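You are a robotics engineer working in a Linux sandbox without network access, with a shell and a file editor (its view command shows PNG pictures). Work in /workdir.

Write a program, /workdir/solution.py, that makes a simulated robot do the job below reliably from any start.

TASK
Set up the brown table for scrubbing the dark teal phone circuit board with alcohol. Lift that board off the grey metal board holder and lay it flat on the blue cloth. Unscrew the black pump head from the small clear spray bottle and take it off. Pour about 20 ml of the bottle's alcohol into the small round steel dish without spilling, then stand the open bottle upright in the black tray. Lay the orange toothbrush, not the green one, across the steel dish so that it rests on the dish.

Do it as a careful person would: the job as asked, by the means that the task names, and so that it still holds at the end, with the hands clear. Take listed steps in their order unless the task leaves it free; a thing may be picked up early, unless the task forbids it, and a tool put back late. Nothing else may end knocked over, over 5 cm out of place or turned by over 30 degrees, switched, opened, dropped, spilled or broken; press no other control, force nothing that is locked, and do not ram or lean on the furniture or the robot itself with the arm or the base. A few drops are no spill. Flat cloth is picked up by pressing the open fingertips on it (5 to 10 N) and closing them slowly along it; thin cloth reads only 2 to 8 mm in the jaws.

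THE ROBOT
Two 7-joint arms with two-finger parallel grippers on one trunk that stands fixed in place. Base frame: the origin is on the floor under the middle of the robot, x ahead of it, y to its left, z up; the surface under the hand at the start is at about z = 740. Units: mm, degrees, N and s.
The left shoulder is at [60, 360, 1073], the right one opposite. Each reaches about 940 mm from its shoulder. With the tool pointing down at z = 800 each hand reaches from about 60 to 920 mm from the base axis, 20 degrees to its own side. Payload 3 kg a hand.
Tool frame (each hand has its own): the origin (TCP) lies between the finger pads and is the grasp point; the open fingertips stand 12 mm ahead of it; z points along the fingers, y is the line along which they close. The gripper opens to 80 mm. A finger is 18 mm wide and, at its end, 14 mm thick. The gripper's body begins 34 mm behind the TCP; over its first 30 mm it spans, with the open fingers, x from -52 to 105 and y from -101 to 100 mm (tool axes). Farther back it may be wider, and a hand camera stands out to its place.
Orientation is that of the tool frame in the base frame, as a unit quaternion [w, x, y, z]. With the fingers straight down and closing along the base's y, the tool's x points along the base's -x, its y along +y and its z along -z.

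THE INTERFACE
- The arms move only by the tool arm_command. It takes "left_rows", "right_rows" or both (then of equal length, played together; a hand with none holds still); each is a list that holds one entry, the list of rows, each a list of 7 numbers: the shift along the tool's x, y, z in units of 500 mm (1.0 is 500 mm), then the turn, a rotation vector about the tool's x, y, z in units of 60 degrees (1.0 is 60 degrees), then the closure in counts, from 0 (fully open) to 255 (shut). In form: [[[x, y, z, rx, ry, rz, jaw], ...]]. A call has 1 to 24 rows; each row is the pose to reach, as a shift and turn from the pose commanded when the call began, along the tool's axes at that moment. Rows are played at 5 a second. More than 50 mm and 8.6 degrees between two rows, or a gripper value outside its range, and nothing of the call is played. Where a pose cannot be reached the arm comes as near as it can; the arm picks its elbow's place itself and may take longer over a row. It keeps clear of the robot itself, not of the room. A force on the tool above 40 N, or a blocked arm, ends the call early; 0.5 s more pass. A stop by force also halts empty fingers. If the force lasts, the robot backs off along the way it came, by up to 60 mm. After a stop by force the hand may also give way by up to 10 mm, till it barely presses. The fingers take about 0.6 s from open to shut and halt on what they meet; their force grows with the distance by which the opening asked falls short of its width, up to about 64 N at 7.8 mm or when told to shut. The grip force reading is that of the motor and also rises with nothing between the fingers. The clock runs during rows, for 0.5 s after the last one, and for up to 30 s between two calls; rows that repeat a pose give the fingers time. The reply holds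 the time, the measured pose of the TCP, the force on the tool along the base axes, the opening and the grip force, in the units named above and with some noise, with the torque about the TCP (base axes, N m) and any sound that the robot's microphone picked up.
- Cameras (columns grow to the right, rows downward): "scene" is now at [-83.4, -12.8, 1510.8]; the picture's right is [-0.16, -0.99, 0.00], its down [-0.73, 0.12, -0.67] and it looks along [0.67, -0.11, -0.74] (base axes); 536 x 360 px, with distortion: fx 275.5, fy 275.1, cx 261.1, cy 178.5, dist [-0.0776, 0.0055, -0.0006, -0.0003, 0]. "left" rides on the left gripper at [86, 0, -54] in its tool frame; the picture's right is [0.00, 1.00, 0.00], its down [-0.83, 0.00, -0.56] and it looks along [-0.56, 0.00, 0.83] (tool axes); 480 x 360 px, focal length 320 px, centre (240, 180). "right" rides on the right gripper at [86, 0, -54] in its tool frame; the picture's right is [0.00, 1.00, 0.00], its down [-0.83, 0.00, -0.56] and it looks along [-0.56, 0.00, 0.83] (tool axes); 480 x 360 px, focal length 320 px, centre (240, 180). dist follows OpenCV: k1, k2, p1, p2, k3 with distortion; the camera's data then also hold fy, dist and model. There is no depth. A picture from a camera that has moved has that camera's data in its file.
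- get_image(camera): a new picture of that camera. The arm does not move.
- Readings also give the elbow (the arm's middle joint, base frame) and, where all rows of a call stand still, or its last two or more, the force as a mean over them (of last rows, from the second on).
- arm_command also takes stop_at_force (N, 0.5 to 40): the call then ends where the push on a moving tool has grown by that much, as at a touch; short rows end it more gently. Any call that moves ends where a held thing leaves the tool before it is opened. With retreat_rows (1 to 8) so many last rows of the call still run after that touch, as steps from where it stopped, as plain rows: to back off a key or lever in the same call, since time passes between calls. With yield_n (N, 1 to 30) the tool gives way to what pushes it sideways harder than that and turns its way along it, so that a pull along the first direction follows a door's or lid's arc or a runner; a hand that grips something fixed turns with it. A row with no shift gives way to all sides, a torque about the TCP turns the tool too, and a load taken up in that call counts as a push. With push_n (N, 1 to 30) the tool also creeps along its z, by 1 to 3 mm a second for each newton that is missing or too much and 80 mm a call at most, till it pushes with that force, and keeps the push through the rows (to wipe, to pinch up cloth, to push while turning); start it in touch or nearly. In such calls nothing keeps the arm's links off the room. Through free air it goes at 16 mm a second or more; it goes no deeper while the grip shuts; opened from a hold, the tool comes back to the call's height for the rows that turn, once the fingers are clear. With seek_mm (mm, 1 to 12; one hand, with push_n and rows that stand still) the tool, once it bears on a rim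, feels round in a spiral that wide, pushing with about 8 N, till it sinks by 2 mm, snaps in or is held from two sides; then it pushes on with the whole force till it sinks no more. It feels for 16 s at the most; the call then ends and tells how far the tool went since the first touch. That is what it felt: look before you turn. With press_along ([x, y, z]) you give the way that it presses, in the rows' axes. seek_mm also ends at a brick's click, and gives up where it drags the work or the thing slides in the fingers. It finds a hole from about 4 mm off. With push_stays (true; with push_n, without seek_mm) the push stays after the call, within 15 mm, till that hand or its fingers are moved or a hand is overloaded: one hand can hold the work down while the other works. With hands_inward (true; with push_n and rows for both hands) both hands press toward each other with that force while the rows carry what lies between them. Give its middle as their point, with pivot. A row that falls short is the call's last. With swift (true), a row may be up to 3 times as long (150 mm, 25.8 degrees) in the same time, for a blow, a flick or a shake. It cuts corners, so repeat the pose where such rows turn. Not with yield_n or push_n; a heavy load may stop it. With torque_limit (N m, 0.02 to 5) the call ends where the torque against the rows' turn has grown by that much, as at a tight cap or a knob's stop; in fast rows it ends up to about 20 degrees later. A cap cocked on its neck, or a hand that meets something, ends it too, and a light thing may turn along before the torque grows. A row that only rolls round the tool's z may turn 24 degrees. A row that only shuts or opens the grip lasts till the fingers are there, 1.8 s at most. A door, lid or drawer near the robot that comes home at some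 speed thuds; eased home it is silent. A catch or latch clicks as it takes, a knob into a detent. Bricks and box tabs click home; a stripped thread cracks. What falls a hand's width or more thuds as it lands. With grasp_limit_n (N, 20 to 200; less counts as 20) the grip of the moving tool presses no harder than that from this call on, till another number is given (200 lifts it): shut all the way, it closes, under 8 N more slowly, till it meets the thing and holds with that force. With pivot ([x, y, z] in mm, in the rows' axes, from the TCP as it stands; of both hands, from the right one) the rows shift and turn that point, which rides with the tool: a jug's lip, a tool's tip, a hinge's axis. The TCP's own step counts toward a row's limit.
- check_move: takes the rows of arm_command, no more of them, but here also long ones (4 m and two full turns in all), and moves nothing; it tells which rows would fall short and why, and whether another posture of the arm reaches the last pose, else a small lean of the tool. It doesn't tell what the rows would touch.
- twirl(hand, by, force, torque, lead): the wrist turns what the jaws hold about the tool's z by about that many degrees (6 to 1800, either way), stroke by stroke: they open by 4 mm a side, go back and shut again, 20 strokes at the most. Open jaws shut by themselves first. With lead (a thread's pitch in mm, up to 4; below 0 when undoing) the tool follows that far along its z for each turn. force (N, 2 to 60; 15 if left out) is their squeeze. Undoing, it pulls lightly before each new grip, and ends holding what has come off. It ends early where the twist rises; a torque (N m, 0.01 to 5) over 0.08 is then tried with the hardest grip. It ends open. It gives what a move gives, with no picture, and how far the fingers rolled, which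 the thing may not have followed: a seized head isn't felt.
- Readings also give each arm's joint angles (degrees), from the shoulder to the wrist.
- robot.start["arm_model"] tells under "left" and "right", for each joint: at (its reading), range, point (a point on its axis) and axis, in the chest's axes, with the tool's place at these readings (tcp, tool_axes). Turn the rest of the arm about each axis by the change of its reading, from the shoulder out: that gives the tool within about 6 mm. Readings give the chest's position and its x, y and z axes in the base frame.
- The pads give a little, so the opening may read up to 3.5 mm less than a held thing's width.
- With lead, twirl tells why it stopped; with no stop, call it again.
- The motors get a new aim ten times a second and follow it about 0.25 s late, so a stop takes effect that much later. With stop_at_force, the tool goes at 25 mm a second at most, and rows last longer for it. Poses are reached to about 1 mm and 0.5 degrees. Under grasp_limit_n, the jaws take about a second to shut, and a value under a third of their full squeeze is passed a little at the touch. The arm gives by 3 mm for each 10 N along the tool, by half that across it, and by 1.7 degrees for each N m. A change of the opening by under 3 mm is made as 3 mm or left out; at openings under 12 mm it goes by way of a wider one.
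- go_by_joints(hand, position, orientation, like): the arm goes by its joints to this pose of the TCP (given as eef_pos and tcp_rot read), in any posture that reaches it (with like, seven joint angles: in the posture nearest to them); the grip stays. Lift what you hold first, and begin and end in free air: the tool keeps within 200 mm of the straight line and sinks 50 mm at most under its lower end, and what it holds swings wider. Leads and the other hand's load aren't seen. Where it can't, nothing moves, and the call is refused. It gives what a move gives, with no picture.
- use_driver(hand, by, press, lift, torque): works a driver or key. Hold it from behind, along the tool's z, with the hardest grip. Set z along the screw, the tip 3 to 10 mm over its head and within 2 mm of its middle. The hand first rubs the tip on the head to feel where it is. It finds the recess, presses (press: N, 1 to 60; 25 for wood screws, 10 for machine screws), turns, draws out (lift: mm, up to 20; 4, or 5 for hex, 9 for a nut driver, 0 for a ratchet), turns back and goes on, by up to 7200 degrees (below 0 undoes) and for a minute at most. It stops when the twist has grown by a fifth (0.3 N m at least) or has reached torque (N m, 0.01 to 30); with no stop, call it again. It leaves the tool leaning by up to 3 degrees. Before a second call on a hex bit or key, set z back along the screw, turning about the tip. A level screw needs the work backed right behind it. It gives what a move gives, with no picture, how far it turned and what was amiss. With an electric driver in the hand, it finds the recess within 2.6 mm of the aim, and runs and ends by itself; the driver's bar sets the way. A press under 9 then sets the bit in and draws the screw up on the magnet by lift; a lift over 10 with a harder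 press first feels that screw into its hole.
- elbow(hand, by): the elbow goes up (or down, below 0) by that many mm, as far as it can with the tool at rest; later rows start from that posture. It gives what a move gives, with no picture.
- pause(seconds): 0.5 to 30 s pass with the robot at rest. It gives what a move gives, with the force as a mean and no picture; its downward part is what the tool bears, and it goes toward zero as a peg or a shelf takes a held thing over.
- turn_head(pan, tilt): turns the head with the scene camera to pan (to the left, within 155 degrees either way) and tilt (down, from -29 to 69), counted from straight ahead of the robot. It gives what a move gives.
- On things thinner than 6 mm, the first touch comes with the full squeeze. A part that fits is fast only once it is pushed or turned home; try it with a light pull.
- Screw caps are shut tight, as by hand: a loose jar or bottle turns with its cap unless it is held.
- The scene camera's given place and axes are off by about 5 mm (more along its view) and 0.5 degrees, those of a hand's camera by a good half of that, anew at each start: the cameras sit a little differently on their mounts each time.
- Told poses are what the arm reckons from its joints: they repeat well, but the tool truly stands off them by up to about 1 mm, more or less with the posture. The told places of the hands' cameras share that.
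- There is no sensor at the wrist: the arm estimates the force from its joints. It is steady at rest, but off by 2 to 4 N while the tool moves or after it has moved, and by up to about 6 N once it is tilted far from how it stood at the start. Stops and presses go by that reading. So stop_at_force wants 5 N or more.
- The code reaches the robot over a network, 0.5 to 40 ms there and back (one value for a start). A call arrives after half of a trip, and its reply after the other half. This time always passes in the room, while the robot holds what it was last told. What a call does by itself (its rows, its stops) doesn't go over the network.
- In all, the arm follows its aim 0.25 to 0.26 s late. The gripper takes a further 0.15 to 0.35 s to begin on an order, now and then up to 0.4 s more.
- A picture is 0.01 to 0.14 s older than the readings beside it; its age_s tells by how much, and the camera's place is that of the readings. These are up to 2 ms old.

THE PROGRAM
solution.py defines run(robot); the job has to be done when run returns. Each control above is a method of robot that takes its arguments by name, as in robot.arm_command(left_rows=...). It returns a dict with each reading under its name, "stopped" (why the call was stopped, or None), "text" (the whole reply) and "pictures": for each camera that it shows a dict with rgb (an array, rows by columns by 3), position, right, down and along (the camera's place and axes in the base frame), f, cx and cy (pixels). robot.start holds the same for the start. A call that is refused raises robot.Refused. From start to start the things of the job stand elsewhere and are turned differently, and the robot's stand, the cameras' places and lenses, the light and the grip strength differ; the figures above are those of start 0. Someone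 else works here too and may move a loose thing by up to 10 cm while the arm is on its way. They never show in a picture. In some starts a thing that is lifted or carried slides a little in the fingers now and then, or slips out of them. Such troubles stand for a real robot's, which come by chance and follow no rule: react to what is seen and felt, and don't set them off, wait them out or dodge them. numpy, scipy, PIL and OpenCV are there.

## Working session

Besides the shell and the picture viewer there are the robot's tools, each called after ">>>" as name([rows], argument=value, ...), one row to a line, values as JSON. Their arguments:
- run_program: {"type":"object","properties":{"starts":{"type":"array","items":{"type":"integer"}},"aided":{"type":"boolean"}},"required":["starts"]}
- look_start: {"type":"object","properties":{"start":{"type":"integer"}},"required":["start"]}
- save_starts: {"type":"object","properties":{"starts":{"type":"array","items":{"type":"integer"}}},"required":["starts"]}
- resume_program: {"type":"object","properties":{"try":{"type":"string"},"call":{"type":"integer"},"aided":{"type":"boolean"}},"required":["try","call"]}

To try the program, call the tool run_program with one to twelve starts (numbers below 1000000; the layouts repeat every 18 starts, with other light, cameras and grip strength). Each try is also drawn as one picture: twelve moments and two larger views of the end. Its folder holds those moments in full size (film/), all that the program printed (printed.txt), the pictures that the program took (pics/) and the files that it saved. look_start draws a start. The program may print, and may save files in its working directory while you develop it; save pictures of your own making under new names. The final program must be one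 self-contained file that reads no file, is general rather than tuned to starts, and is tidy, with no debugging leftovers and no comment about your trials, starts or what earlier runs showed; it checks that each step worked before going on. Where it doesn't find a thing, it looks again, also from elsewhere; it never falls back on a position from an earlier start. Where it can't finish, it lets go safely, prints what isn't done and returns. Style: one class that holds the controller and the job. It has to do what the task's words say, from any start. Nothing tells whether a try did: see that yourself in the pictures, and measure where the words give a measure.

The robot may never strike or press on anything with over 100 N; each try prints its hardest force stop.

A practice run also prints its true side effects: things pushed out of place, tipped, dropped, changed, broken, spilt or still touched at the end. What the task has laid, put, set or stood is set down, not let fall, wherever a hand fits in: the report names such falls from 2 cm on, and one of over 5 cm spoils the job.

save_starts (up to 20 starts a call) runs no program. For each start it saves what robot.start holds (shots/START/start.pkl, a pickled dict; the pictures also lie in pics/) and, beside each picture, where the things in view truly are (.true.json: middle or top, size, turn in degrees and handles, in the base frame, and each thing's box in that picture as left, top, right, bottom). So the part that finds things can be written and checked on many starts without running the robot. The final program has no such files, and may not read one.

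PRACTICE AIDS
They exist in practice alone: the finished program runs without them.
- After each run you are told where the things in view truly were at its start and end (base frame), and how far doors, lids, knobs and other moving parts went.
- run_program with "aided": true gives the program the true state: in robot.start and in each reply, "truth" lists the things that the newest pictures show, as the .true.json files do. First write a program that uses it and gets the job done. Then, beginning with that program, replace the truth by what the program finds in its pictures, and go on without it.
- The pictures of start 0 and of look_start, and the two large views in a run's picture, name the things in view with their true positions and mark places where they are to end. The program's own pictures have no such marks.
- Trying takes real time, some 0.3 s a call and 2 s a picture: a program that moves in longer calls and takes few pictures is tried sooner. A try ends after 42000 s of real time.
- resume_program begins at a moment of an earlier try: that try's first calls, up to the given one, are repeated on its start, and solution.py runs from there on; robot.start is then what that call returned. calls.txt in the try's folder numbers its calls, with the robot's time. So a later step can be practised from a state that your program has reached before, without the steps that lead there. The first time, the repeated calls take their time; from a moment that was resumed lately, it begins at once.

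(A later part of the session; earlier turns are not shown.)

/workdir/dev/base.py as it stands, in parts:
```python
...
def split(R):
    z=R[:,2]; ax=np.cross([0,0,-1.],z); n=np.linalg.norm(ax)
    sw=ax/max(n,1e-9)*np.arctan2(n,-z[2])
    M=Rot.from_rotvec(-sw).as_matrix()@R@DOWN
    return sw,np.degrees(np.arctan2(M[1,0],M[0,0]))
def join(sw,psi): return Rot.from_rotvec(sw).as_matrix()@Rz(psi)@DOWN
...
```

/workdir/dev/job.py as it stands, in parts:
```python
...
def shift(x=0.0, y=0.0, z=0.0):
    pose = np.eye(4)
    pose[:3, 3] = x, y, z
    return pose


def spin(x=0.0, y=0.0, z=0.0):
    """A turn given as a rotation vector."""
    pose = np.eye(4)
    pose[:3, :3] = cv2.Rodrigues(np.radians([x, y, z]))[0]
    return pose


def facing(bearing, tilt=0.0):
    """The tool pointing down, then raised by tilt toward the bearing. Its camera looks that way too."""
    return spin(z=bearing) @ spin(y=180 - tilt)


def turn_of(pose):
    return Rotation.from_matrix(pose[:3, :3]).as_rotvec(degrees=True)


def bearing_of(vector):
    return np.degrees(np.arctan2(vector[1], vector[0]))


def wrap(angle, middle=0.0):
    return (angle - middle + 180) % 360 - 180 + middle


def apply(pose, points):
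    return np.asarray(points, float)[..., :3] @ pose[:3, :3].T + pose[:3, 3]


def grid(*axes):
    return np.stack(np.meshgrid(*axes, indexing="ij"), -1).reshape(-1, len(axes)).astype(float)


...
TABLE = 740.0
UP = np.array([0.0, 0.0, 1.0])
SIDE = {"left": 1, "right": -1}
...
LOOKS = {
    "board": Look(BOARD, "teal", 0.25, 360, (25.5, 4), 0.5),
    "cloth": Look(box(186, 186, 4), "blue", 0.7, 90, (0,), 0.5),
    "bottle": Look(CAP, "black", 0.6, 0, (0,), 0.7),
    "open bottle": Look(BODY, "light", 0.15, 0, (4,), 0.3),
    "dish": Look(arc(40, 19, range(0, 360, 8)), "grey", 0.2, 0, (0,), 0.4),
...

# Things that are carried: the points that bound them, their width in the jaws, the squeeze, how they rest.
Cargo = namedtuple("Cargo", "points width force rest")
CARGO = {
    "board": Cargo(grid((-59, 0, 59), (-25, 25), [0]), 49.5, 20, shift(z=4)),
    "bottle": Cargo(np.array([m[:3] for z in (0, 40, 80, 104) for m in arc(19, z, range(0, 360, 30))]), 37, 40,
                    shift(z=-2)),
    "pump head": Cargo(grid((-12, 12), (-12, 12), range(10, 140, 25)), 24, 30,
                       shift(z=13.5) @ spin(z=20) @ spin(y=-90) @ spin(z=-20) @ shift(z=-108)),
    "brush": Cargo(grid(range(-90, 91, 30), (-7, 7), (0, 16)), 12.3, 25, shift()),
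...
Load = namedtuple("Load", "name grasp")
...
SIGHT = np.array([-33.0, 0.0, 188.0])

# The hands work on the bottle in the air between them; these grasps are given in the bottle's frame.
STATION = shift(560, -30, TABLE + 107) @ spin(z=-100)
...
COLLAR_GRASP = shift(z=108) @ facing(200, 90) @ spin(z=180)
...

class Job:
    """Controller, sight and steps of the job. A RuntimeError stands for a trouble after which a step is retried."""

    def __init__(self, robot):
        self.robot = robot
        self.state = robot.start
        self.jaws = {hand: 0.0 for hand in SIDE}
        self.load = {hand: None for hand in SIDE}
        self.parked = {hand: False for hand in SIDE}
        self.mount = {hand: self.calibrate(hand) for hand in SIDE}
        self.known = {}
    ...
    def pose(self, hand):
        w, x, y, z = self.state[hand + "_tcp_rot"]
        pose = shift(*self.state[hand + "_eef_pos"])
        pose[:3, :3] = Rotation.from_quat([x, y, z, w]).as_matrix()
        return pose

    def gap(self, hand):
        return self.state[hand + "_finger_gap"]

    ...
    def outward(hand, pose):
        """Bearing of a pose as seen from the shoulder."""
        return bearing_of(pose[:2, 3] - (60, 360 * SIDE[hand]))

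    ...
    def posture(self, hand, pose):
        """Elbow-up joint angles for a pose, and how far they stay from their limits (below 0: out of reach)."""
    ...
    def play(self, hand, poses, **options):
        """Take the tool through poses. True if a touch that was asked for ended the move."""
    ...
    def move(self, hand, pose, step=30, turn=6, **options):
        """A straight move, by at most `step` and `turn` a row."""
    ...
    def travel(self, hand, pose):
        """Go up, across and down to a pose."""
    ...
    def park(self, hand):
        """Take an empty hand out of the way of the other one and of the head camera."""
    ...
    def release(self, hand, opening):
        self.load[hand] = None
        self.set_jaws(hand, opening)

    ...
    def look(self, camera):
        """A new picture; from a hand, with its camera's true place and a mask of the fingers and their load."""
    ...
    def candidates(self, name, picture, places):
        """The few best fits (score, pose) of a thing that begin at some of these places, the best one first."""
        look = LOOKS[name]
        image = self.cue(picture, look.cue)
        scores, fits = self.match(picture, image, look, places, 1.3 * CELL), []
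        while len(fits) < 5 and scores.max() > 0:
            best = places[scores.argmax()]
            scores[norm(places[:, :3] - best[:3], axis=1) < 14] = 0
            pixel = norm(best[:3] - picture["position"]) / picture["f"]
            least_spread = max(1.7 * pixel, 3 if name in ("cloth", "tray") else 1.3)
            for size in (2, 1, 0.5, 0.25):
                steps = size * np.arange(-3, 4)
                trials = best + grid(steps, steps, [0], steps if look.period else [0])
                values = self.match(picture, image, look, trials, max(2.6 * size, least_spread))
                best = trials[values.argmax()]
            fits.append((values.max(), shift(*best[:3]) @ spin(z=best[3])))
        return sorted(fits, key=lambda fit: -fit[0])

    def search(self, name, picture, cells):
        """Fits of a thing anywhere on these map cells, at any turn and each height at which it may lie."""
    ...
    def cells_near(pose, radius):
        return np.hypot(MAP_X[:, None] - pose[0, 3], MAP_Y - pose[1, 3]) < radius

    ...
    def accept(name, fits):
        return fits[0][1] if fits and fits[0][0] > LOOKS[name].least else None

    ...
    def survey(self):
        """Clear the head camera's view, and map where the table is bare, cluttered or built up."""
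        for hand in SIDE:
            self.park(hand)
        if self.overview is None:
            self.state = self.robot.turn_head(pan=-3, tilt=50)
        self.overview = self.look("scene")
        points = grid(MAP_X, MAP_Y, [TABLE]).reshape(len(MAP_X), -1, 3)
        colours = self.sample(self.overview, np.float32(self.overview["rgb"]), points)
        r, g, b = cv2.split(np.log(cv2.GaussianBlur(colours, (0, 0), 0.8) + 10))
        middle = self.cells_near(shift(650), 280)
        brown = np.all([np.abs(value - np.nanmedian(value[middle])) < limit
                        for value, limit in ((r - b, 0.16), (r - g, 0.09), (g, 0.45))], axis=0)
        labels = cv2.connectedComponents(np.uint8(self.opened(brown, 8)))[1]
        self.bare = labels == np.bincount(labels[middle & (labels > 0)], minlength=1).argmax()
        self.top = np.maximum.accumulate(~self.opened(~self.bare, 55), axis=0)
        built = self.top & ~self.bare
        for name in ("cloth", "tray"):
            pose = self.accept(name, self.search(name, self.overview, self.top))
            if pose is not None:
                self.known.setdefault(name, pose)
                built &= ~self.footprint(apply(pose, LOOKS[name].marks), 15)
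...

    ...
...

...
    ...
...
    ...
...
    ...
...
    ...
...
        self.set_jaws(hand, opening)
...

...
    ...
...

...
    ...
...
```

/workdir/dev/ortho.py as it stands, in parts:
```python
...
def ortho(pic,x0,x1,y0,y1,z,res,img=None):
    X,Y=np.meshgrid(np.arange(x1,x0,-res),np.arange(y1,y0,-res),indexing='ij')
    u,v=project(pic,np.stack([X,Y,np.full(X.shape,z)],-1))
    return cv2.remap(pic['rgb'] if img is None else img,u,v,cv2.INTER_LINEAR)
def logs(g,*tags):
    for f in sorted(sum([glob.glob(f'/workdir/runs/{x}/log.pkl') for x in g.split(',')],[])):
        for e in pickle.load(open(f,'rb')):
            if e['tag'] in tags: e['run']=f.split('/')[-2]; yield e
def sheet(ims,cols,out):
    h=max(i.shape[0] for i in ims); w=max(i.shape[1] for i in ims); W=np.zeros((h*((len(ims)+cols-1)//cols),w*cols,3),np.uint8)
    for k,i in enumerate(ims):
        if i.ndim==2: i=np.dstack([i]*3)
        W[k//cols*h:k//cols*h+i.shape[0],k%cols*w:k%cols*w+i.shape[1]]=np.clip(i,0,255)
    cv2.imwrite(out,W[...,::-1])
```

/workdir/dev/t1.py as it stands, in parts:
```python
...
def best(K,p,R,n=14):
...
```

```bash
        self.tall = self.opened(built, 68)
        self.top &= ~self.tall

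    @staticmethod
    def opened(cells, radius):
        """The part of a region into which a disc of this radius fits."""
        core = distance_transform_edt(cells, CELL) > radius
        return distance_transform_edt(~core, CELL) <= radius if core.any() else core

    @staticmethod
    def footprint(points, margin):
        cells = np.zeros((len(MAP_X), len(MAP_Y)), np.uint8)
        hull = cv2.convexHull(np.int32((points[:, 1::-1] - (MAP_Y[0], MAP_X[0])) / CELL + 0.5))
        cv2.fillConvexPoly(cells, hull, 1)
        cv2.polylines(cells, [hull], True, 1, max(1, 2 * margin // CELL))
        return cells > 0

    def choose(self, hand, options, target=None):
        """Of options (cost, tool poses), a cheap one that is well in reach and leaves room round hand and load.

        The target, a name and pose, is what the hand goes to, and so no obstacle.
        """
        clutter = ~self.bare
        if target:
            clutter &= ~self.footprint(apply(target[1], LOOKS[target[0]].marks), 22)
        relief = [(TABLE + height, distance_transform_edt(~cells, CELL))
                  for height, cells in ((CLUTTER_HEIGHT, clutter), (APPLIANCE_HEIGHT, self.tall)) if cells.any()]
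        spheres, load = HAND, self.load[hand]
        if load:
            spheres = np.vstack([HAND, np.insert(apply(inv(load.grasp), CARGO[load.name].points), 3, 0, axis=1)])

        def room(pose):
            x, y, z = apply(pose, spheres).T
            cell = tuple(np.clip(np.searchsorted(axis, at), 0, len(axis) - 1) for axis, at in ((MAP_X, x), (MAP_Y, y)))
            return min((np.hypot(away[cell], np.maximum(z - top, 0)) - spheres[:, 3]).clip(None, 45).min()
                       for top, away in relief)

        for _, poses in sorted(options, key=lambda option: option[0] - min(map(room, option[1]))):
            if all(self.posture(hand, pose)[1] > 8 for pose in poses):
                return poses
        return None

    def aim(self, hand, pose, tilt):
        """Turn a hand's camera on a place, twisting no more than is needed. False if that is out of reach."""
        now = bearing_of(np.cross(self.pose(hand)[:3, 1], UP))
        views = [(abs(turn), [shift(*pose[:3, 3]) @ facing(now + turn, tilt) @ shift(*-SIGHT)])
                 for turn in range(-120, 121, 30)]
        view = self.choose(hand, views)
        if view:
            self.travel(hand, view[0])
        return bool(view)

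    def guesses(self, name):
        """Where to look for a thing: where it was, where the head camera suggests, and then all over the table."""
        if name in self.known:
            yield self.known[name]
        yield from (pose for _, pose in self.search(name, self.overview, self.top)[:3])
        yield from (shift(x, y, TABLE) for x in (450, 640, 830) for y in (-440, -220, 0, 220, 400))

    def locate(self, hand, name, tilt):
        """Find a thing with a hand's camera; it has to show in the middle of the view."""
        for guess in self.guesses(name):
            for _ in range(2):
                if not self.aim(hand, guess, tilt):
                    break
                seen = self.accept(name, self.search(name, self.look(hand), self.cells_near(guess, 150)))
                if seen is None:
                    break
                if norm((seen - guess)[:2, 3]) < 30:
                    self.known[name] = seen
                    return seen
                guess = seen
        raise RuntimeError(f"the {name} was not found")

    def approach(self, hand, name, tilt, options, heights):
        """Come down over a thing in stages, looking at each, and begin anew if it has been moved.

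        The options (cost, tool pose) are given in the thing's frame. Gives the chosen tool pose in the base frame.
        """
        for _ in range(4):
            pose = self.locate(hand, name, tilt)
            chosen = self.choose(hand, [(cost, [pose @ goal]) for cost, goal in options], (name, pose))
            if not chosen:
                raise RuntimeError(f"the {name} is out of reach")
            goal = inv(pose) @ chosen[0]
            for height in heights:
                self.travel(hand, shift(z=height) @ pose @ goal)
                pose = self.confirm(name, self.look(hand), pose)
                if pose is None:
                    break
                self.known[name] = pose
            else:
                self.move(hand, shift(z=min(heights[-1], 14)) @ pose @ goal, step=15)
                return pose @ goal
        raise RuntimeError(f"the {name} is not where it was seen")

    def pick(self, hand, name, tilt, grasps, opening, heights, width=None):
        self.set_jaws(hand, opening)
        pose = self.approach(hand, name, tilt, grasps, heights)
        if self.lower(hand, pose) > 6:
            raise RuntimeError(f"something is in the way at the {name}")
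        self.grip(hand, name, inv(self.known[name]) @ self.pose(hand), width)
        self.move(hand, shift(z=25) @ self.pose(hand), step=6)

    def set_down(self, hand, pose):
        """Lower the load till it rests, let go and draw back. Gives the pose in which it was left."""
        load = self.load[hand]
        if self.lower(hand, pose) > 20:
            raise RuntimeError(f"something is in the way under the {load.name}")
        left = self.pose(hand) @ inv(load.grasp)
        self.release(hand, self.gap(hand) + 16)
        self.move(hand, self.pose(hand) @ shift(z=-60), step=12)
        self.bare &= ~self.footprint(apply(left, CARGO[load.name].points), 8)
        return left

    def put_aside(self, hand):
        """Set a hand's load down on a free part of the table."""
        load = self.load[hand]
        rest = CARGO[load.name].rest @ load.grasp
        rest = spin(z=-bearing_of(np.cross(rest[:3, 1], UP))) @ rest
        spots = [(np.hypot(x - 580, y - 170) / 40 + abs(turn) / 30,
                  [shift(x, SIDE[hand] * y, TABLE) @ spin(z=-SIDE[hand] * turn) @ rest])
                 for x, y, turn in grid(range(440, 740, 20), range(40, 420, 20), range(-30, 91, 30))]
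        spot = self.choose(hand, spots)
        if not spot:
            raise RuntimeError(f"there is no free place for the {load.name}")
        self.travel(hand, shift(z=20) @ spot[0])
        self.set_down(hand, spot[0])

    # ---- The bottle between the hands

    def read_level(self, expected):
        """Bring the right hand's bottle to the station and measure how high the alcohol stands in it."""
        self.travel("right", STATION @ self.load["right"].grasp)
        if self.parked["left"]:
            self.travel("left", STANDBY["left"])
        last = np.inf
        for offset in (3, -3, 12, 0, -12, 0):
            self.move("left", STATION @ shift(-150, 0, expected + offset + 51) @ facing(0, 62))
            self.wait(1)
            picture = self.look("left")
            foot = self.find_foot(picture)
            level = None if foot is None else self.find_surface(picture, foot)
            if level is not None:
                if abs(level - last) < 2:
                    self.load["right"] = Load("bottle", inv(foot) @ self.pose("right"))
                    return (level + last) / 2
                expected = last = level
        raise RuntimeError("the alcohol's level can't be read")

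    def find_foot(self, picture):
        """The pose of the bottle that hangs at the station, which tells how it has slid in the fingers."""
        look = Look([[*mark[:6], 1] for mark in BODY], "dark", 0.15, 0, (), 0.4)
        steps = np.arange(-20, 20, 0.5)
        places = np.insert(apply(STATION, grid([0], steps, steps)), 3, 0, axis=1)
        scores = self.match(picture, self.cue(picture, look.cue), look, places, 1.2)
        best = places[scores.argmax(), :3]
        return shift(*best - STATION[:3, 3]) @ STATION if scores.max() > look.least else None

    def find_surface(self, picture, foot):
        """Height over its foot of the thin dark line that runs all across the bottle."""
        heights = np.arange(8, 76, 0.25)
        points = apply(foot, grid([0], np.arange(-14, 14.1, 0.5), heights)).reshape(-1, len(heights), 3)
        dark = self.sample(picture, self.cue(picture, "dark"), points)
        line = np.nan_to_num(gaussian_filter1d(dark, 2) - gaussian_filter1d(dark, 10))
        strength = np.percentile(line, 30, axis=0)
        return heights[strength.argmax()] if strength.max() > 0.015 else None

    def pass_left(self):
        self.move("right", STATION @ self.load["right"].grasp, step=5)
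        self.set_jaws("left", 64)
        self.move("left", STATION @ BODY_GRASP @ shift(z=-130))
        self.move("left", STATION @ BODY_GRASP, step=15)
        self.grip("left", "bottle", BODY_GRASP, force=60)
        self.release("right", self.gap("right") + 16)

    def pass_right(self):
        self.hold_upright()
        self.set_jaws("right", 56)
        self.travel("right", STANDBY["right"])
        self.move("right", shift(z=30) @ STATION @ SHOULDER_GRASP @ shift(z=-70))
        self.move("right", STATION @ SHOULDER_GRASP, step=10)
        self.grip("right", "bottle", SHOULDER_GRASP)
        self.release("left", 64)
        self.move("left", STATION @ BODY_GRASP @ shift(z=-140), step=15)

    def hold_upright(self):
        """Bring the left hand's bottle to the station. Low over the table it has to lean, to keep the wrist up."""
        home = STATION @ self.load["left"].grasp
        if self.pose("left")[2, 2] < -0.3:
            self.rise("left", home[2, 3])
            self.move("left", home @ spin(y=45), step=20, turn=4)
        self.move("left", home, step=20, turn=4)

    def unscrew(self):
        """Undo the pump head and leave it loose on the neck. False if it is off already."""
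        grasp = STATION @ HEAD_GRASP
        if norm((self.pose("right") - grasp)[:3, 3]) > 30:
            self.set_jaws("right", 44)
            self.travel("right", STANDBY["right"])
            self.travel("right", shift(z=70) @ grasp)
            if self.confirm("bottle", self.look("right"), STATION @ shift(z=2), reach=8) is None:
                return False
        self.move("right", grasp, step=10)
        self.jaws["right"] = 255.0
        for _ in range(3):
            self.state = self.robot.twirl(hand="right", by=-720, force=40, lead=-3, torque=1.5)
            if "come off" in self.state["text"]:
                lift = self.pose("right")[2, 3] - grasp[2, 3]
                self.move("right", shift(z=min(5 - lift, 0)) @ self.pose("right"), step=1, stop_at_force=5)
                self.release("right", 44)
                return True
        raise RuntimeError("the pump head does not come off its thread")

    def draw_head(self):
        """Take the loose pump head from the side, so that it can be laid flat, and draw its tube out."""
        grasp = STATION @ COLLAR_GRASP
        self.rise("right", 1040)
        self.move("right", shift(STATION[0, 3], STATION[1, 3] - 200, 1030) @ facing(-60))
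        self.move("right", grasp @ shift(z=-150))
        self.move("right", grasp, step=15)
        self.grip("right", "pump head", COLLAR_GRASP)
        if self.move("right", shift(z=15) @ grasp, step=4, stop_at_force=15):
            self.release("right", 44)
            raise RuntimeError("the pump head is still caught on its thread")
        self.move("right", shift(z=115) @ grasp, step=15)
        self.move("right", shift(z=115) @ grasp @ shift(z=-120), step=20)

    def pouring(self, spot, tip):
        """Tool pose that holds the bottle's lip as low over the dish as its rim allows; the spot's x is the way."""
        height = np.interp(tip, (70, 75, 80, 85, 90, 100), (LIPS))
        return spot @ shift(-28, 0, height) @ spin(y=tip) @ shift(-9, 0, -104) @ self.load["left"].grasp

    def tip_bottle(self):
        """Tip the bottle over the dish once, as far as leaves in it what has to stay."""
        tip = 90 + (36.8 + 0.42 * (self.level - 50) - self.full_level + (WANTED_ML + 0.5) / ML_PER_MM) / 2.05
        if self.pose("left")[2, 2] > -0.3:
            self.move("left", self.pose("left") @ spin(y=55), turn=4)
        for _ in range(4):
            dish = self.locate("left", "dish", 35)
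            ways = [(abs(way + 100) / 20, [self.pouring(dish @ spin(z=way), angle) for angle in (70, tip)])
                    for way in range(-180, 31, 15)]
            chosen = self.choose("left", ways, ("dish", dish))
            if not chosen:
                raise RuntimeError("the dish is out of reach")
            way = spin(z=bearing_of(np.cross(chosen[0][:3, 1], UP)))
            self.move("left", dish @ way @ facing(0, 35) @ shift(*-0.85 * SIGHT), step=20, turn=4)
            dish = self.confirm("dish", self.look("left"), dish)
            if dish is None:
                continue
            self.move("left", shift(z=40) @ self.pouring(dish @ way, 70) @ spin(y=-8), step=15, turn=3)
            self.move("left", self.pouring(dish @ way, 70), step=10, turn=2)
            if self.has_moved("dish", dish):
                self.rise("left", 890)
                continue
            try:
                self.play("left", [self.pouring(dish @ way, a) for a in [*np.arange(tip, 70, -4)[::-1], tip, tip]])
            finally:
                if self.load["left"]:
                    reached = 90 + np.degrees(np.arcsin(self.pose("left")[2, 0]))
                    self.play("left", [self.pouring(dish @ way, a) for a in [*np.arange(reached - 6, 70, -6), 70]])
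            self.wait(2)
            self.move("left", shift(z=90) @ self.pose("left") @ spin(y=-20), step=15, turn=4)
            return
        raise RuntimeError("the dish is not where it was seen")

    def has_moved(self, name, pose):
        """Whether the head camera shows a thing near this pose, but no longer at it."""
        picture = self.look("scene")
        if self.confirm(name, picture, pose, reach=16) is not None:
            return False
        return self.accept(name, self.search(name, picture, self.cells_near(pose, 130) & self.bare)) is not None

    # ---- The steps

    def lay_board(self):
        if not self.load["left"]:
            self.survey()
            grasps = [(0, shift(-5, 0, -3) @ facing(turn, 15) @ shift(z=-12)) for turn in (0, 180)]
            self.pick("left", "board", 0, grasps, 64, (50,))
        grasp = self.load["left"].grasp
        places = [(np.hypot(x, y) / 2, shift(x, y, 8) @ spin(z=turn) @ grasp)
                  for x, y, turn in grid(range(-24, 25, 12), range(-24, 25, 12), range(0, 360, 30))]
        left = self.set_down("left", self.approach("left", "cloth", 15, places, (90,)))
        self.aim("left", left, 15)
        picture = self.look("left")
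        cloth = self.confirm("cloth", picture, self.known["cloth"], reach=12)
        board = self.confirm("board", picture, shift(z=TABLE + 7 - left[2, 3]) @ left, reach=16)
        self.known["board"] = left if board is None else board
        if cloth is None or board is None or np.abs(apply(inv(cloth) @ board, CARGO["board"].points)).max() > 98:
            raise RuntimeError("the board is not seen lying on the cloth")

    def open_bottle(self):
        if not self.load["left"]:
            if not self.load["right"]:
                self.survey()
                self.pick("right", "bottle", 0, [(0, spin(z=-100) @ HEAD_GRASP)], 60, (60, 20), width=24)
                self.load["right"] = Load("bottle", HEAD_GRASP)
            self.full_level = self.level = self.read_level(50)
            self.pass_left()
        if not self.load["right"]:
            self.hold_upright()
            if self.unscrew():
                self.draw_head()
        if self.load["right"]:
            self.move("left", shift(-20, 260, 30) @ STATION @ self.load["left"].grasp, step=20)
            self.put_aside("right")
        self.park("right")

    def poured(self):
        return (self.full_level - self.level) * ML_PER_MM

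    def pour(self):
        for _ in range(3):
            if not self.load["left"] and not self.load["right"]:
                raise RuntimeError("the bottle is no longer held")
            if self.level is None:
                if self.load["left"]:
                    self.pass_right()
                self.level = self.read_level(self.full_level - WANTED_ML / ML_PER_MM)
            if self.poured() > 0.8 * WANTED_ML:
                return
            if not self.load["left"]:
                self.pass_left()
                self.move("right", self.pose("right") @ shift(z=-70), step=12)
                self.park("right")
            self.tip_bottle()
            self.level = None
        raise RuntimeError("too little alcohol has run out")

    def stand_bottle(self):
        if not self.load["right"]:
            raise RuntimeError("the bottle is no longer held")
        self.park("left")
        grasp = self.load["right"].grasp
        places = [(np.hypot(x, y) / 6, shift(x, y, 1) @ spin(z=turn) @ grasp)
                  for x, y, turn in grid((-28, 0, 28), (-45, -22, 0, 22, 45), range(0, 360, 30))]
        left = self.set_down("right", self.approach("right", "tray", 25, places, (40,)))
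        self.tall |= self.cells_near(left, 22)
        self.known["open bottle"] = self.confirm("open bottle", self.look("right"), shift(*left[:2, 3], TABLE + 4))
        if self.known["open bottle"] is None:
            raise RuntimeError("the bottle is not seen standing in the tray")

    def lay_brush(self):
        if not self.load["right"]:
            self.survey()
            self.tall |= self.cells_near(self.known["open bottle"], 22)
            dish = shift(*self.known["dish"][:2, 3], TABLE + 26)
            tilt = 0 if self.posture("right", dish @ facing(self.outward("right", dish)))[1] > 15 else 20
            grasps = [(abs(x + 12) / 3, shift(x, 0, 1.5) @ facing(turn, tilt) @ shift(z=-12 - tilt / 6))
                      for x in (-42, -27, -12, 3) for turn in (0, 180)]
            self.pick("right", "brush", 0, grasps, 34, (65, 16))
        rest = shift(z=12.5) @ spin(y=-6) @ shift(x=12) @ self.load["right"].grasp
        places = [(0, spin(z=turn) @ rest) for turn in range(0, 360, 15)]
        tilt = np.degrees(np.arccos(-self.load["right"].grasp[2, 2]))
        left = self.set_down("right", self.approach("right", "dish", tilt, places, (60,)))
        self.aim("right", left, tilt)
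        picture = self.look("right")
        dish = self.confirm("dish", picture, self.known["dish"], reach=12)
        brush = self.confirm("brush", picture, left, reach=20)
        if dish is None or brush is None or np.any(np.abs((inv(brush) @ dish)[:2, 3] + (12, 0)) > (32, 20)):
            raise RuntimeError("the toothbrush is not seen lying across the dish")

    # ---- The job

    def recover(self):
        """After a trouble, take empty hands out of the way and lift those that hold something."""
        for hand in ("right", "left"):
            if not self.load[hand] and not self.parked[hand]:
                self.release(hand, max(self.gap(hand), 50))
                self.move(hand, self.pose(hand) @ shift(z=-70), step=12)
                self.park(hand)
        for hand in SIDE:
            if self.load[hand]:
                self.rise(hand, 885)

    def let_go(self):
        if self.load["right"]:
            self.put_aside("right")
        if self.load["left"] and self.load["left"].name == "bottle":
            self.park("right")
            self.pass_right()
            self.park("left")
            self.put_aside("right")
        if self.load["left"]:
            self.put_aside("left")

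    def attempt(self, action, tries):
        for _ in range(tries):
            try:
                action()
                return True
            except (RuntimeError, self.robot.Refused) as trouble:
                print(f"Trouble: {trouble}.")
            if action != self.recover:
                self.attempt(self.recover, 2)
        return False

    def run(self):
        steps = [(self.lay_board, "laying the board on the cloth"), (self.open_bottle, "taking the pump head off"),
                 (self.pour, "pouring the alcohol"), (self.stand_bottle, "standing the bottle in the tray"),
                 (self.lay_brush, "laying the toothbrush across the dish")]
        while steps and self.attempt(steps[0][0], 4):
            steps.pop(0)
        self.attempt(self.let_go, 3)
        self.attempt(self.recover, 2)
        if steps:
            print("Not done: " + "; ".join(text for _, text in steps) + ".")
        else:
            print(f"Done; about {self.poured():.0f} ml are in the dish.")


def run(robot):
    Job(robot).run()
EOF
cd /workdir/dev; python3 - <<'EOF'
exec(open('/workdir/dev/aided.py').read())
print([(t,round(lip_h(t,-28),1)) for t in range(70,108,2)])
EOF
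```

```text
[(70, 47.5), (72, 44.1), (74, 40.8), (76, 37.4), (78, 33.9), (80, 30.4), (82, 26.9), (84, 24.5), (86, 24.0), (88, 23.5), (90, 23.0), (92, 22.7), (94, 22.3), (96, 22.0), (98, 21.7), (100, 21.3), (102, 21.0), (104, 20.7), (106, 20.3)]
```

```bash
cd /workdir/dev; python3 - <<'EOF'
s=open('job.py').read()
def rep(a,b,n=1):
    global s
    assert s.count(a)>=1,(a,s.count(a))
    if n==1: assert s.count(a)==1,(a,s.count(a))
    s=s.replace(a,b)
rep('''def wrap(angle''','''def heading_of(tool):
    """The bearing that a tool faces."""
    return bearing_of(np.cross(tool[:3, 1], UP))


def wrap(angle''')
station=s[s.index("# The hands work on the bottle"):s.index("\n\nclass Job:")]
s=s.replace(station,'')
rep("# Things that are carried:",station+"\n# Things that are carried:")
rep('''    "pump head": Cargo(grid((-12, 12), (-12, 12), range(10, 140, 25)), 24, 30,
                       shift(z=13.5) @ spin(z=20) @ spin(y=-90) @ spin(z=-20) @ shift(z=-108)),''','''    "pump head": Cargo(grid((-12, 12), (-12, 12), range(10, 140, 25)), 24, 30,
                       shift(z=13.5) @ facing(0) @ inv(COLLAR_GRASP)),''')
rep("188.0])\n\n\n\nclass","188.0])\n\n\nclass")
rep("np.interp(tip, (70, 75, 80, 85, 90, 100), (LIPS))","np.interp(tip, (70, 83, 106), (47.5, 25, 20.5))")
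rep("spin(z=-bearing_of(np.cross(rest[:3, 1], UP)))","spin(z=-heading_of(rest))")
rep("spin(z=bearing_of(np.cross(chosen[0][:3, 1], UP)))","spin(z=heading_of(chosen[0]))")
rep("scores[norm(places[:, :3] - best[:3], axis=1) < 14] = 0","scores[(norm(places[:, :3] - best[:3], axis=1) < 14) & (np.abs(wrap(places[:, 3] - best[3])) < 40)] = 0")
rep("pose = self.accept(name, self.search(name, self.overview, self.top))\n            if pose","pose = self.accept(name, self.search(name, self.overview, built))\n            if pose")
a=s.index("    def aim(self"); b=s.index("    def guesses")
s=s[:a]+'''    def aim(self, hand, pose):
        """Turn a hand's camera on a place; a loaded hand keeps its tilt. False if that is out of reach."""
        tool = self.pose(hand)
        tilts = [np.degrees(np.arccos(np.clip(-tool[2, 2], -1, 1)))] if self.load[hand] else (0, 15, 30)
        views = [(abs(turn) + 3 * tilt, [shift(*pose[:3, 3]) @ facing(heading_of(tool) + turn, tilt) @ shift(*-SIGHT)])
                 for turn in range(-180, 180, 30) for tilt in tilts]
        view = self.choose(hand, views)
        if view:
            self.travel(hand, view[0])
        return bool(view)

'''+s[b:]
rep("def locate(self, hand, name, tilt):","def locate(self, hand, name):")
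rep("self.aim(hand, guess, tilt)","self.aim(hand, guess)")
rep("def approach(self, hand, name, tilt, options, heights):","def approach(self, hand, name, options, heights):")
rep('''            pose = self.locate(hand, name, tilt)
            chosen = self.choose(hand, [(cost, [pose @ goal]) for cost, goal in options], (name, pose))''','''            pose = self.locate(hand, name)
            goals = [(cost + norm(turn_of(inv(self.pose(hand)) @ pose @ goal)) / 30, [pose @ goal])
                     for cost, goal in options]
            chosen = self.choose(hand, goals, (name, pose))''')
rep("def pick(self, hand, name, tilt, grasps,","def pick(self, hand, name, grasps,")
rep("self.approach(hand, name, tilt, grasps, heights)","self.approach(hand, name, grasps, heights)")
rep('self.locate("left", "dish", 35)','self.locate("left", "dish")')
rep('''            try:
                self.play("left", [self.pouring(dish @ way, a) for a in [*np''','''            self.level = None
            try:
                self.play("left", [self.pouring(dish @ way, a) for a in [*np''')
rep('''            self.tip_bottle()
            self.level = None
''','''            self.tip_bottle()
''')
a=s.index("    def lay_board"); b=s.index("    def open_bottle")
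s=s[:a]+'''    def board_is_laid(self):
        board, cloth = self.locate("left", "board"), self.locate("left", "cloth")
        return board[2, 3] < TABLE + 12 and np.abs(apply(inv(cloth) @ board, CARGO["board"].points)).max() < 100

    def lay_board(self):
        if not self.load["left"]:
            self.survey()
            if "board" in self.known and self.board_is_laid():
                return
            grasps = [(0, shift(-5, 0, -3) @ facing(turn, 15) @ shift(z=-12)) for turn in (0, 180)]
            self.pick("left", "board", grasps, 64, (50,))
        places = [(np.hypot(x, y) / 2, shift(x, y, 8) @ spin(z=turn) @ self.load["left"].grasp)
                  for x, y, turn in grid(range(-24, 25, 12), range(-24, 25, 12), range(0, 360, 30))]
        self.known["board"] = self.set_down("left", self.approach("left", "cloth", places, (90,)))
        if not self.board_is_laid():
            raise RuntimeError("the board does not lie on the cloth")

'''+s[b:]
rep('self.pick("right", "bottle", 0, [','self.pick("right", "bottle", [')
a=s.index("    def stand_bottle"); b=s.index("    # ---- The job")
s=s[:a]+'''    def stand_bottle(self):
        if self.load["right"]:
            self.park("left")
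            places = [(np.hypot(x, y) / 6, shift(x, y, 1) @ spin(z=turn) @ self.load["right"].grasp)
                      for x, y, turn in grid((-28, 0, 28), (-45, -22, 0, 22, 45), range(0, 360, 30))]
            self.set_down("right", self.approach("right", "tray", places, (40,)))
        else:
            self.locate("right", "tray")
        floor = self.footprint(apply(self.known["tray"], grid((-55, 55), (-75, 75), [0])), 0)
        bottle = self.accept("open bottle", self.search("open bottle", self.look("right"), floor))
        if bottle is None:
            raise RuntimeError("the bottle is not seen standing in the tray")
        self.known["open bottle"] = bottle

    def brush_is_laid(self):
        brush, dish = self.locate("right", "brush"), self.locate("right", "dish")
        return np.all(np.abs((shift(x=12) @ inv(brush) @ dish)[:2, 3]) < (32, 22))

    def lay_brush(self):
        if not self.load["right"]:
            self.survey()
            self.tall |= self.cells_near(self.known["open bottle"], 22)
            if "brush" in self.known and self.brush_is_laid():
                return
            dish = shift(z=26) @ self.known["dish"]
            tilt = 0 if self.posture("right", dish @ facing(self.outward("right", dish)))[1] > 15 else 20
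            grasps = [(abs(x + 12) / 3, shift(x, 0, 1.5) @ facing(turn, tilt) @ shift(z=-12 - tilt / 6))
                      for x in (-27, -12, 3) for turn in (0, 180)]
            self.pick("right", "brush", grasps, 34, (65, 16))
        across = shift(z=12.5) @ spin(y=-6) @ shift(x=12) @ self.load["right"].grasp
        places = [(0, spin(z=turn) @ across) for turn in range(0, 360, 15)]
        self.known["brush"] = self.set_down("right", self.approach("right", "dish", places, (60,)))
        if not self.brush_is_laid():
            raise RuntimeError("the toothbrush does not lie across the dish")

'''+s[b:]
rep('''                self.release(hand, max(self.gap(hand), 50))
                self.move(hand, self.pose(hand) @ shift(z=-70), step=12)
''','''                if self.jaws[hand] == 255:
                    self.release(hand, self.gap(hand) + 16)
                tool = self.pose(hand)
                if tool[2, 3] < 990:
                    self.move(hand, tool @ shift(z=-60 if tool[2, 2] < -0.7 else -140), step=12)
''')
open('job.py','w').write(s)
EOF
cat > off.py <<'EOF'
exec(open('/workdir/dev/ortho.py').read())
import importlib,sys,time
sys.path.insert(0,'/workdir/dev')
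import job as J
from job import *
NAME={'board':'phone mainboard','cloth':'microfibre cloth','bottle':'small spray bottle','open bottle':'small spray bottle','dish':'steel parts dish','tray':'black board tray','brush':'toothbrush','pump head':'spray pump head'}
class Fake:
    def __init__(s,start): s.start=start
    def get_image(s,camera): return {'pictures':{camera:s.e['pic']}}
    def turn_head(s,**k): return s.e['state']
_j={}
def setup(e,load=None):
    k=int(e['run'].split('start')[1])
    if k not in _j: _j[k]=Job(Fake(e.get('start') or pickle.load(open(f'/workdir/shots/{k}/start.pkl','rb'))))
    j=_j[k]; j.robot.e=e; j.state=e['state']; j.parked={h:True for h in SIDE}; j.load={h:None for h in SIDE}
    if 'load' in e: j.load={h:l and Load(*l) for h,l in e['load'].items()}
    if load: j.load[e['cam']]=Load(load,inv(truth(e,load))@j.pose(e['cam']))
    return j
def truth(e,n):
    t=e['truth'][NAME[n]]; c=np.array(t.get('centre',t.get('top')),float)
    c[2]-={'board':.5,'cloth':3,'bottle':52,'open bottle':52,'dish':9,'tray':4,'brush':8}[n]
    return shift(*c)@spin(z=t.get('yaw') or 0)
def err(e,n,f):
    if not f: return 'none'
    t=truth(e,n); p=f[0][1]; d=(p-t)[:3,3]; per=LOOKS[n].period
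    dy=(bearing_of(p[:2,0])-bearing_of(t[:2,0])+per/2)%per-per/2 if per else 0
    riv=max([s for s,q in f if norm((q-p)[:3,3])>18 or (per==360 and norm(turn_of(inv(p)@q))>40)]+[0])
    return f"{d[0]:.0f},{d[1]:.0f}"+(f",z{d[2]:.0f}" if abs(d[2])>4 else '')+(f",a{dy:.0f}" if per else '')+f"({f[0][0]:.2f}/{riv:.2f})"
def ev(n,runs,*tags,load=None):
    for tag in tags:
        out=[];t0=time.time()
        for e in logs(runs,tag):
            j=setup(e,load); p=j.look(e['cam']); out.append(err(e,n,j.search(n,p,j.cells_near(truth(e,n),150))))
        print(n,tag,' '.join(out),f'{(time.time()-t0)/max(len(out),1):.1f}s')
EOF
cat > t2.py <<'EOF'
exec(open('/workdir/dev/off.py').read())
ims=[]
for e in logs('012_start1,013_start*','survey'):
    j=setup(e); t0=time.time(); j.survey(); out=[f'{time.time()-t0:.1f}s']
    for n in ('board','cloth','bottle','dish','tray','brush'):
        t0=time.time(); out.append(n+' '+err(e,n,j.search(n,j.overview,j.top))+f'{time.time()-t0:.0f}s')
    print(' | '.join(out))
    ims.append(np.dstack([j.bare*120+j.tall*250,j.top*200,j.bare*255])[::-1,::-1])
sheet(ims,4,'/tmp/a.png')
R='013_start*'
ev('board',R,'board_far','board_near','board_done'); ev('cloth',R,'cloth_far','cloth_near',load='board'); ev('cloth',R,'board_done')
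ev('bottle',R,'bottle_far','bottle_near','bottle_pre'); ev('dish',R,'dish_left',load='bottle'); ev('dish',R,'pour','brushdish_far','brushdish_near','brush_done')
ev('tray',R,'tray_far','tray_near',load='bottle'); ev('open bottle',R,'tray_done'); ev('brush',R,'brush_far','brush_near','brush_pre'); ev('brush','013_start[26]','brush_done')
EOF
python3 t2.py
```

```text
0.4s | board 16,5,z-22,a-2(0.48/0.46)3s | cloth -6,-0,a1(0.75/0.00)0s | bottle -8,3(0.93/0.65)0s | dish -41,166(0.94/0.93)0s | tray -8,8,a-0(0.87/0.52)1s | brush -12,7,a-1(0.42/0.37)0s
0.4s | board 33,16,z-22,a-1(0.54/0.53)3s | cloth 12,1,a0(0.64/0.00)0s | bottle 6,2(0.95/0.65)0s | dish 274,411(0.94/0.92)0s | tray 6,-1,a-0(0.71/0.53)1s | brush 0,3,a3(0.48/0.38)0s
0.5s | board 13,7,z-22,a-1(0.53/0.51)3s | cloth -4,0,a1(0.71/0.00)0s | bottle -9,1(0.95/0.70)0s | dish 67,179(0.94/0.93)0s | tray -10,3,a0(0.69/0.51)1s | brush -7,2,a3(0.45/0.38)0s
0.4s | board 9,14,z-22,a0(0.58/0.56)3s | cloth -8,8,a1(0.67/0.00)0s | bottle -8,8(0.96/0.65)0s | dish 220,675(0.94/0.93)0s | tray -8,10,a0(0.80/0.50)1s | brush -7,9,a2(0.50/0.38)0s
0.5s | board 13,12,z-22,a-1(0.53/0.51)4s | cloth -3,4,a1(0.72/0.00)0s | bottle -4,3(0.91/0.66)0s | dish 362,-486(0.95/0.91)0s | tray -4,4,a0(0.79/0.52)1s | brush -4,5,a2(0.49/0.38)0s
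0.5s | board 24,-3,z-22,a0(0.57/0.56)3s | cloth 14,-13,a1(0.70/0.00)0s | bottle 9,-12(0.96/0.75)0s | dish 270,-633(0.96/0.95)0s | tray 19,-16,a0(0.65/0.52)1s | brush 9,-14,a-1(0.45/0.40)0s
0.5s | board 6,3,z-22,a-1(0.70/0.69)3s | cloth -10,-6,a1(0.80/0.00)0s | bottle -12,-4(0.95/0.72)0s | dish 111,-697(0.95/0.93)0s | tray -12,-4,a1(0.83/0.50)1s | brush -16,-3,a-2(0.48/0.43)0s
board board_far 0,2,a0(0.86/0.74) 2,1,a1(0.87/0.74) 2,1,a0(0.88/0.73) 0,0,a0(0.88/0.74) 2,2,a1(0.85/0.70) 0,1,a1(0.87/0.75) 0.4s
board board_near -0,-1,a-0(0.74/0.54) -0,-1,a0(0.81/0.59) 0,-0,a-0(0.79/0.60) -0,-1,a-1(0.79/0.39) 1,0,a-0(0.76/0.36) -1,-1,a-0(0.78/0.59) 0.3s
board board_done 0,0,a0(0.66/0.45) 1,-2,a1(0.72/0.55) 1,-1,a0(0.67/0.44) 0,-2,a0(0.57/0.41) 2,0,a0(0.69/0.50) -1,-2,a1(0.60/0.43) 0.5s
cloth cloth_far 4,-3,a2(0.71/0.41) 4,-5,a3(0.72/0.40) 8,-6,a4(0.66/0.37) 5,-4,a2(0.75/0.46) 7,-4,a4(0.70/0.41) 3,-5,a3(0.71/0.39) 0.1s
cloth cloth_near 6,-5,a2(0.40/0.28) 5,-5,a3(0.48/0.21) 7,-5,a3(0.44/0.26) 6,-7,a4(0.42/0.00) 4,-8,a-2(0.41/0.34) 1,-2,a2(0.58/0.00) 0.1s
cloth board_done 4,-1,a1(0.71/0.42) 5,-3,a2(0.66/0.39) 6,-4,a4(0.60/0.48) 4,-2,a2(0.68/0.45) 6,-2,a2(0.65/0.39) 2,-4,a2(0.68/0.44) 0.1s
bottle bottle_far 2,0(0.95/0.69) -2,0(0.97/0.37) 2,-0(0.95/0.42) 0,0(0.93/0.36) -0,-0(0.95/0.33) 1,-0(0.96/0.34) 0.0s
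bottle bottle_near 0,1(0.96/0.55) -0,0(0.98/0.55) 0,-1(0.99/0.36) -0,-0(0.97/0.48) -0,-0(0.98/0.58) 0,-0(0.98/0.46) 0.0s
bottle bottle_pre -2,-0(0.99/0.52) -2,1(0.99/0.54) -2,-0(0.99/0.54) -2,0(0.99/0.53) -2,-0(0.99/0.45) -2,0(0.92/0.55) 0.0s
dish dish_left 0,1(0.83/0.49) 0,1(0.91/0.59) 1,-0(0.94/0.36) -0,2(0.91/0.37) 3,0(0.89/0.61) 0,2(0.88/0.53) 0.0s
dish pour 5,7(0.90/0.00) -6,0(0.91/0.57) -9,8(0.83/0.00) -11,4(0.89/0.00) 7,-10(0.91/0.79) -12,-5(0.93/0.64) 0.0s
dish brushdish_far 0,-2(0.63/0.51) -2,-0(0.79/0.55) 0,-1(0.66/0.00) -2,-0(0.67/0.19) -20,152(0.56/0.52) 2,-0(0.72/0.30) 0.0s
dish brushdish_near -0,-1(0.69/0.68) -1,-0(0.92/0.17) 0,-1(0.76/0.00) 0,-1(0.75/0.30) 0,-1(0.52/0.47) 1,-1(0.66/0.39) 0.0s
dish brush_done -1,-2(0.57/0.54) -2,-0(0.82/0.46) 0,-1(0.61/0.00) -1,-1(0.72/0.19) 3,119(0.56/0.51) 2,-1(0.74/0.31) 0.0s
tray tray_far 1,-1,a-0(0.99/0.71) 2,0,a-1(0.99/0.61) 3,-2,a1(0.99/0.69) 3,1,a0(0.99/0.69) 1,-1,a0(0.80/0.68) 5,0,a-0(0.87/0.65) 0.1s
tray tray_near 7,0,a0(0.93/0.67) 3,2,a-0(0.93/0.70) 6,-0,a1(0.98/0.85) 5,2,a0(0.98/0.87) 4,-0,a-0(0.98/0.83) 5,0,a0(0.98/0.84) 0.1s
open bottle tray_done -2,0(0.74/0.68) -63,89(0.78/0.65) 16,-38(0.59/0.54) -1,-0(0.79/0.60) -19,-87(0.63/0.58) 19,-37(0.56/0.53) 0.0s
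brush brush_far -1,-0,a0(0.79/0.69) -0,0,a1(0.68/0.46) 0,-1,a0(0.76/0.67) -1,2,a0(0.75/0.68) 0,2,a-1(0.64/0.47) 1,1,a-0(0.67/0.43) 0.2s
brush brush_near -71,-26,a180(0.97/0.93) -1,1,a-0(0.98/0.97) -70,-32,a-180(0.96/0.92) -75,-17,a180(0.95/0.91) -1,2,a-0(0.97/0.84) 2,3,a0(0.92/0.78) 0.1s
brush brush_pre 1,0,a-0(0.96/0.96) -3,-1,a1(0.66/0.59) -1,1,a2(0.85/0.84) -6,-0,a-1(0.72/0.64) -1,1,a-0(0.95/0.76) -4,4,a1(0.66/0.50) 0.1s
brush brush_done -41,-58,z-13,a180(0.92/0.63) 5,6,z-13,a0(0.76/0.53) 0.2s
```

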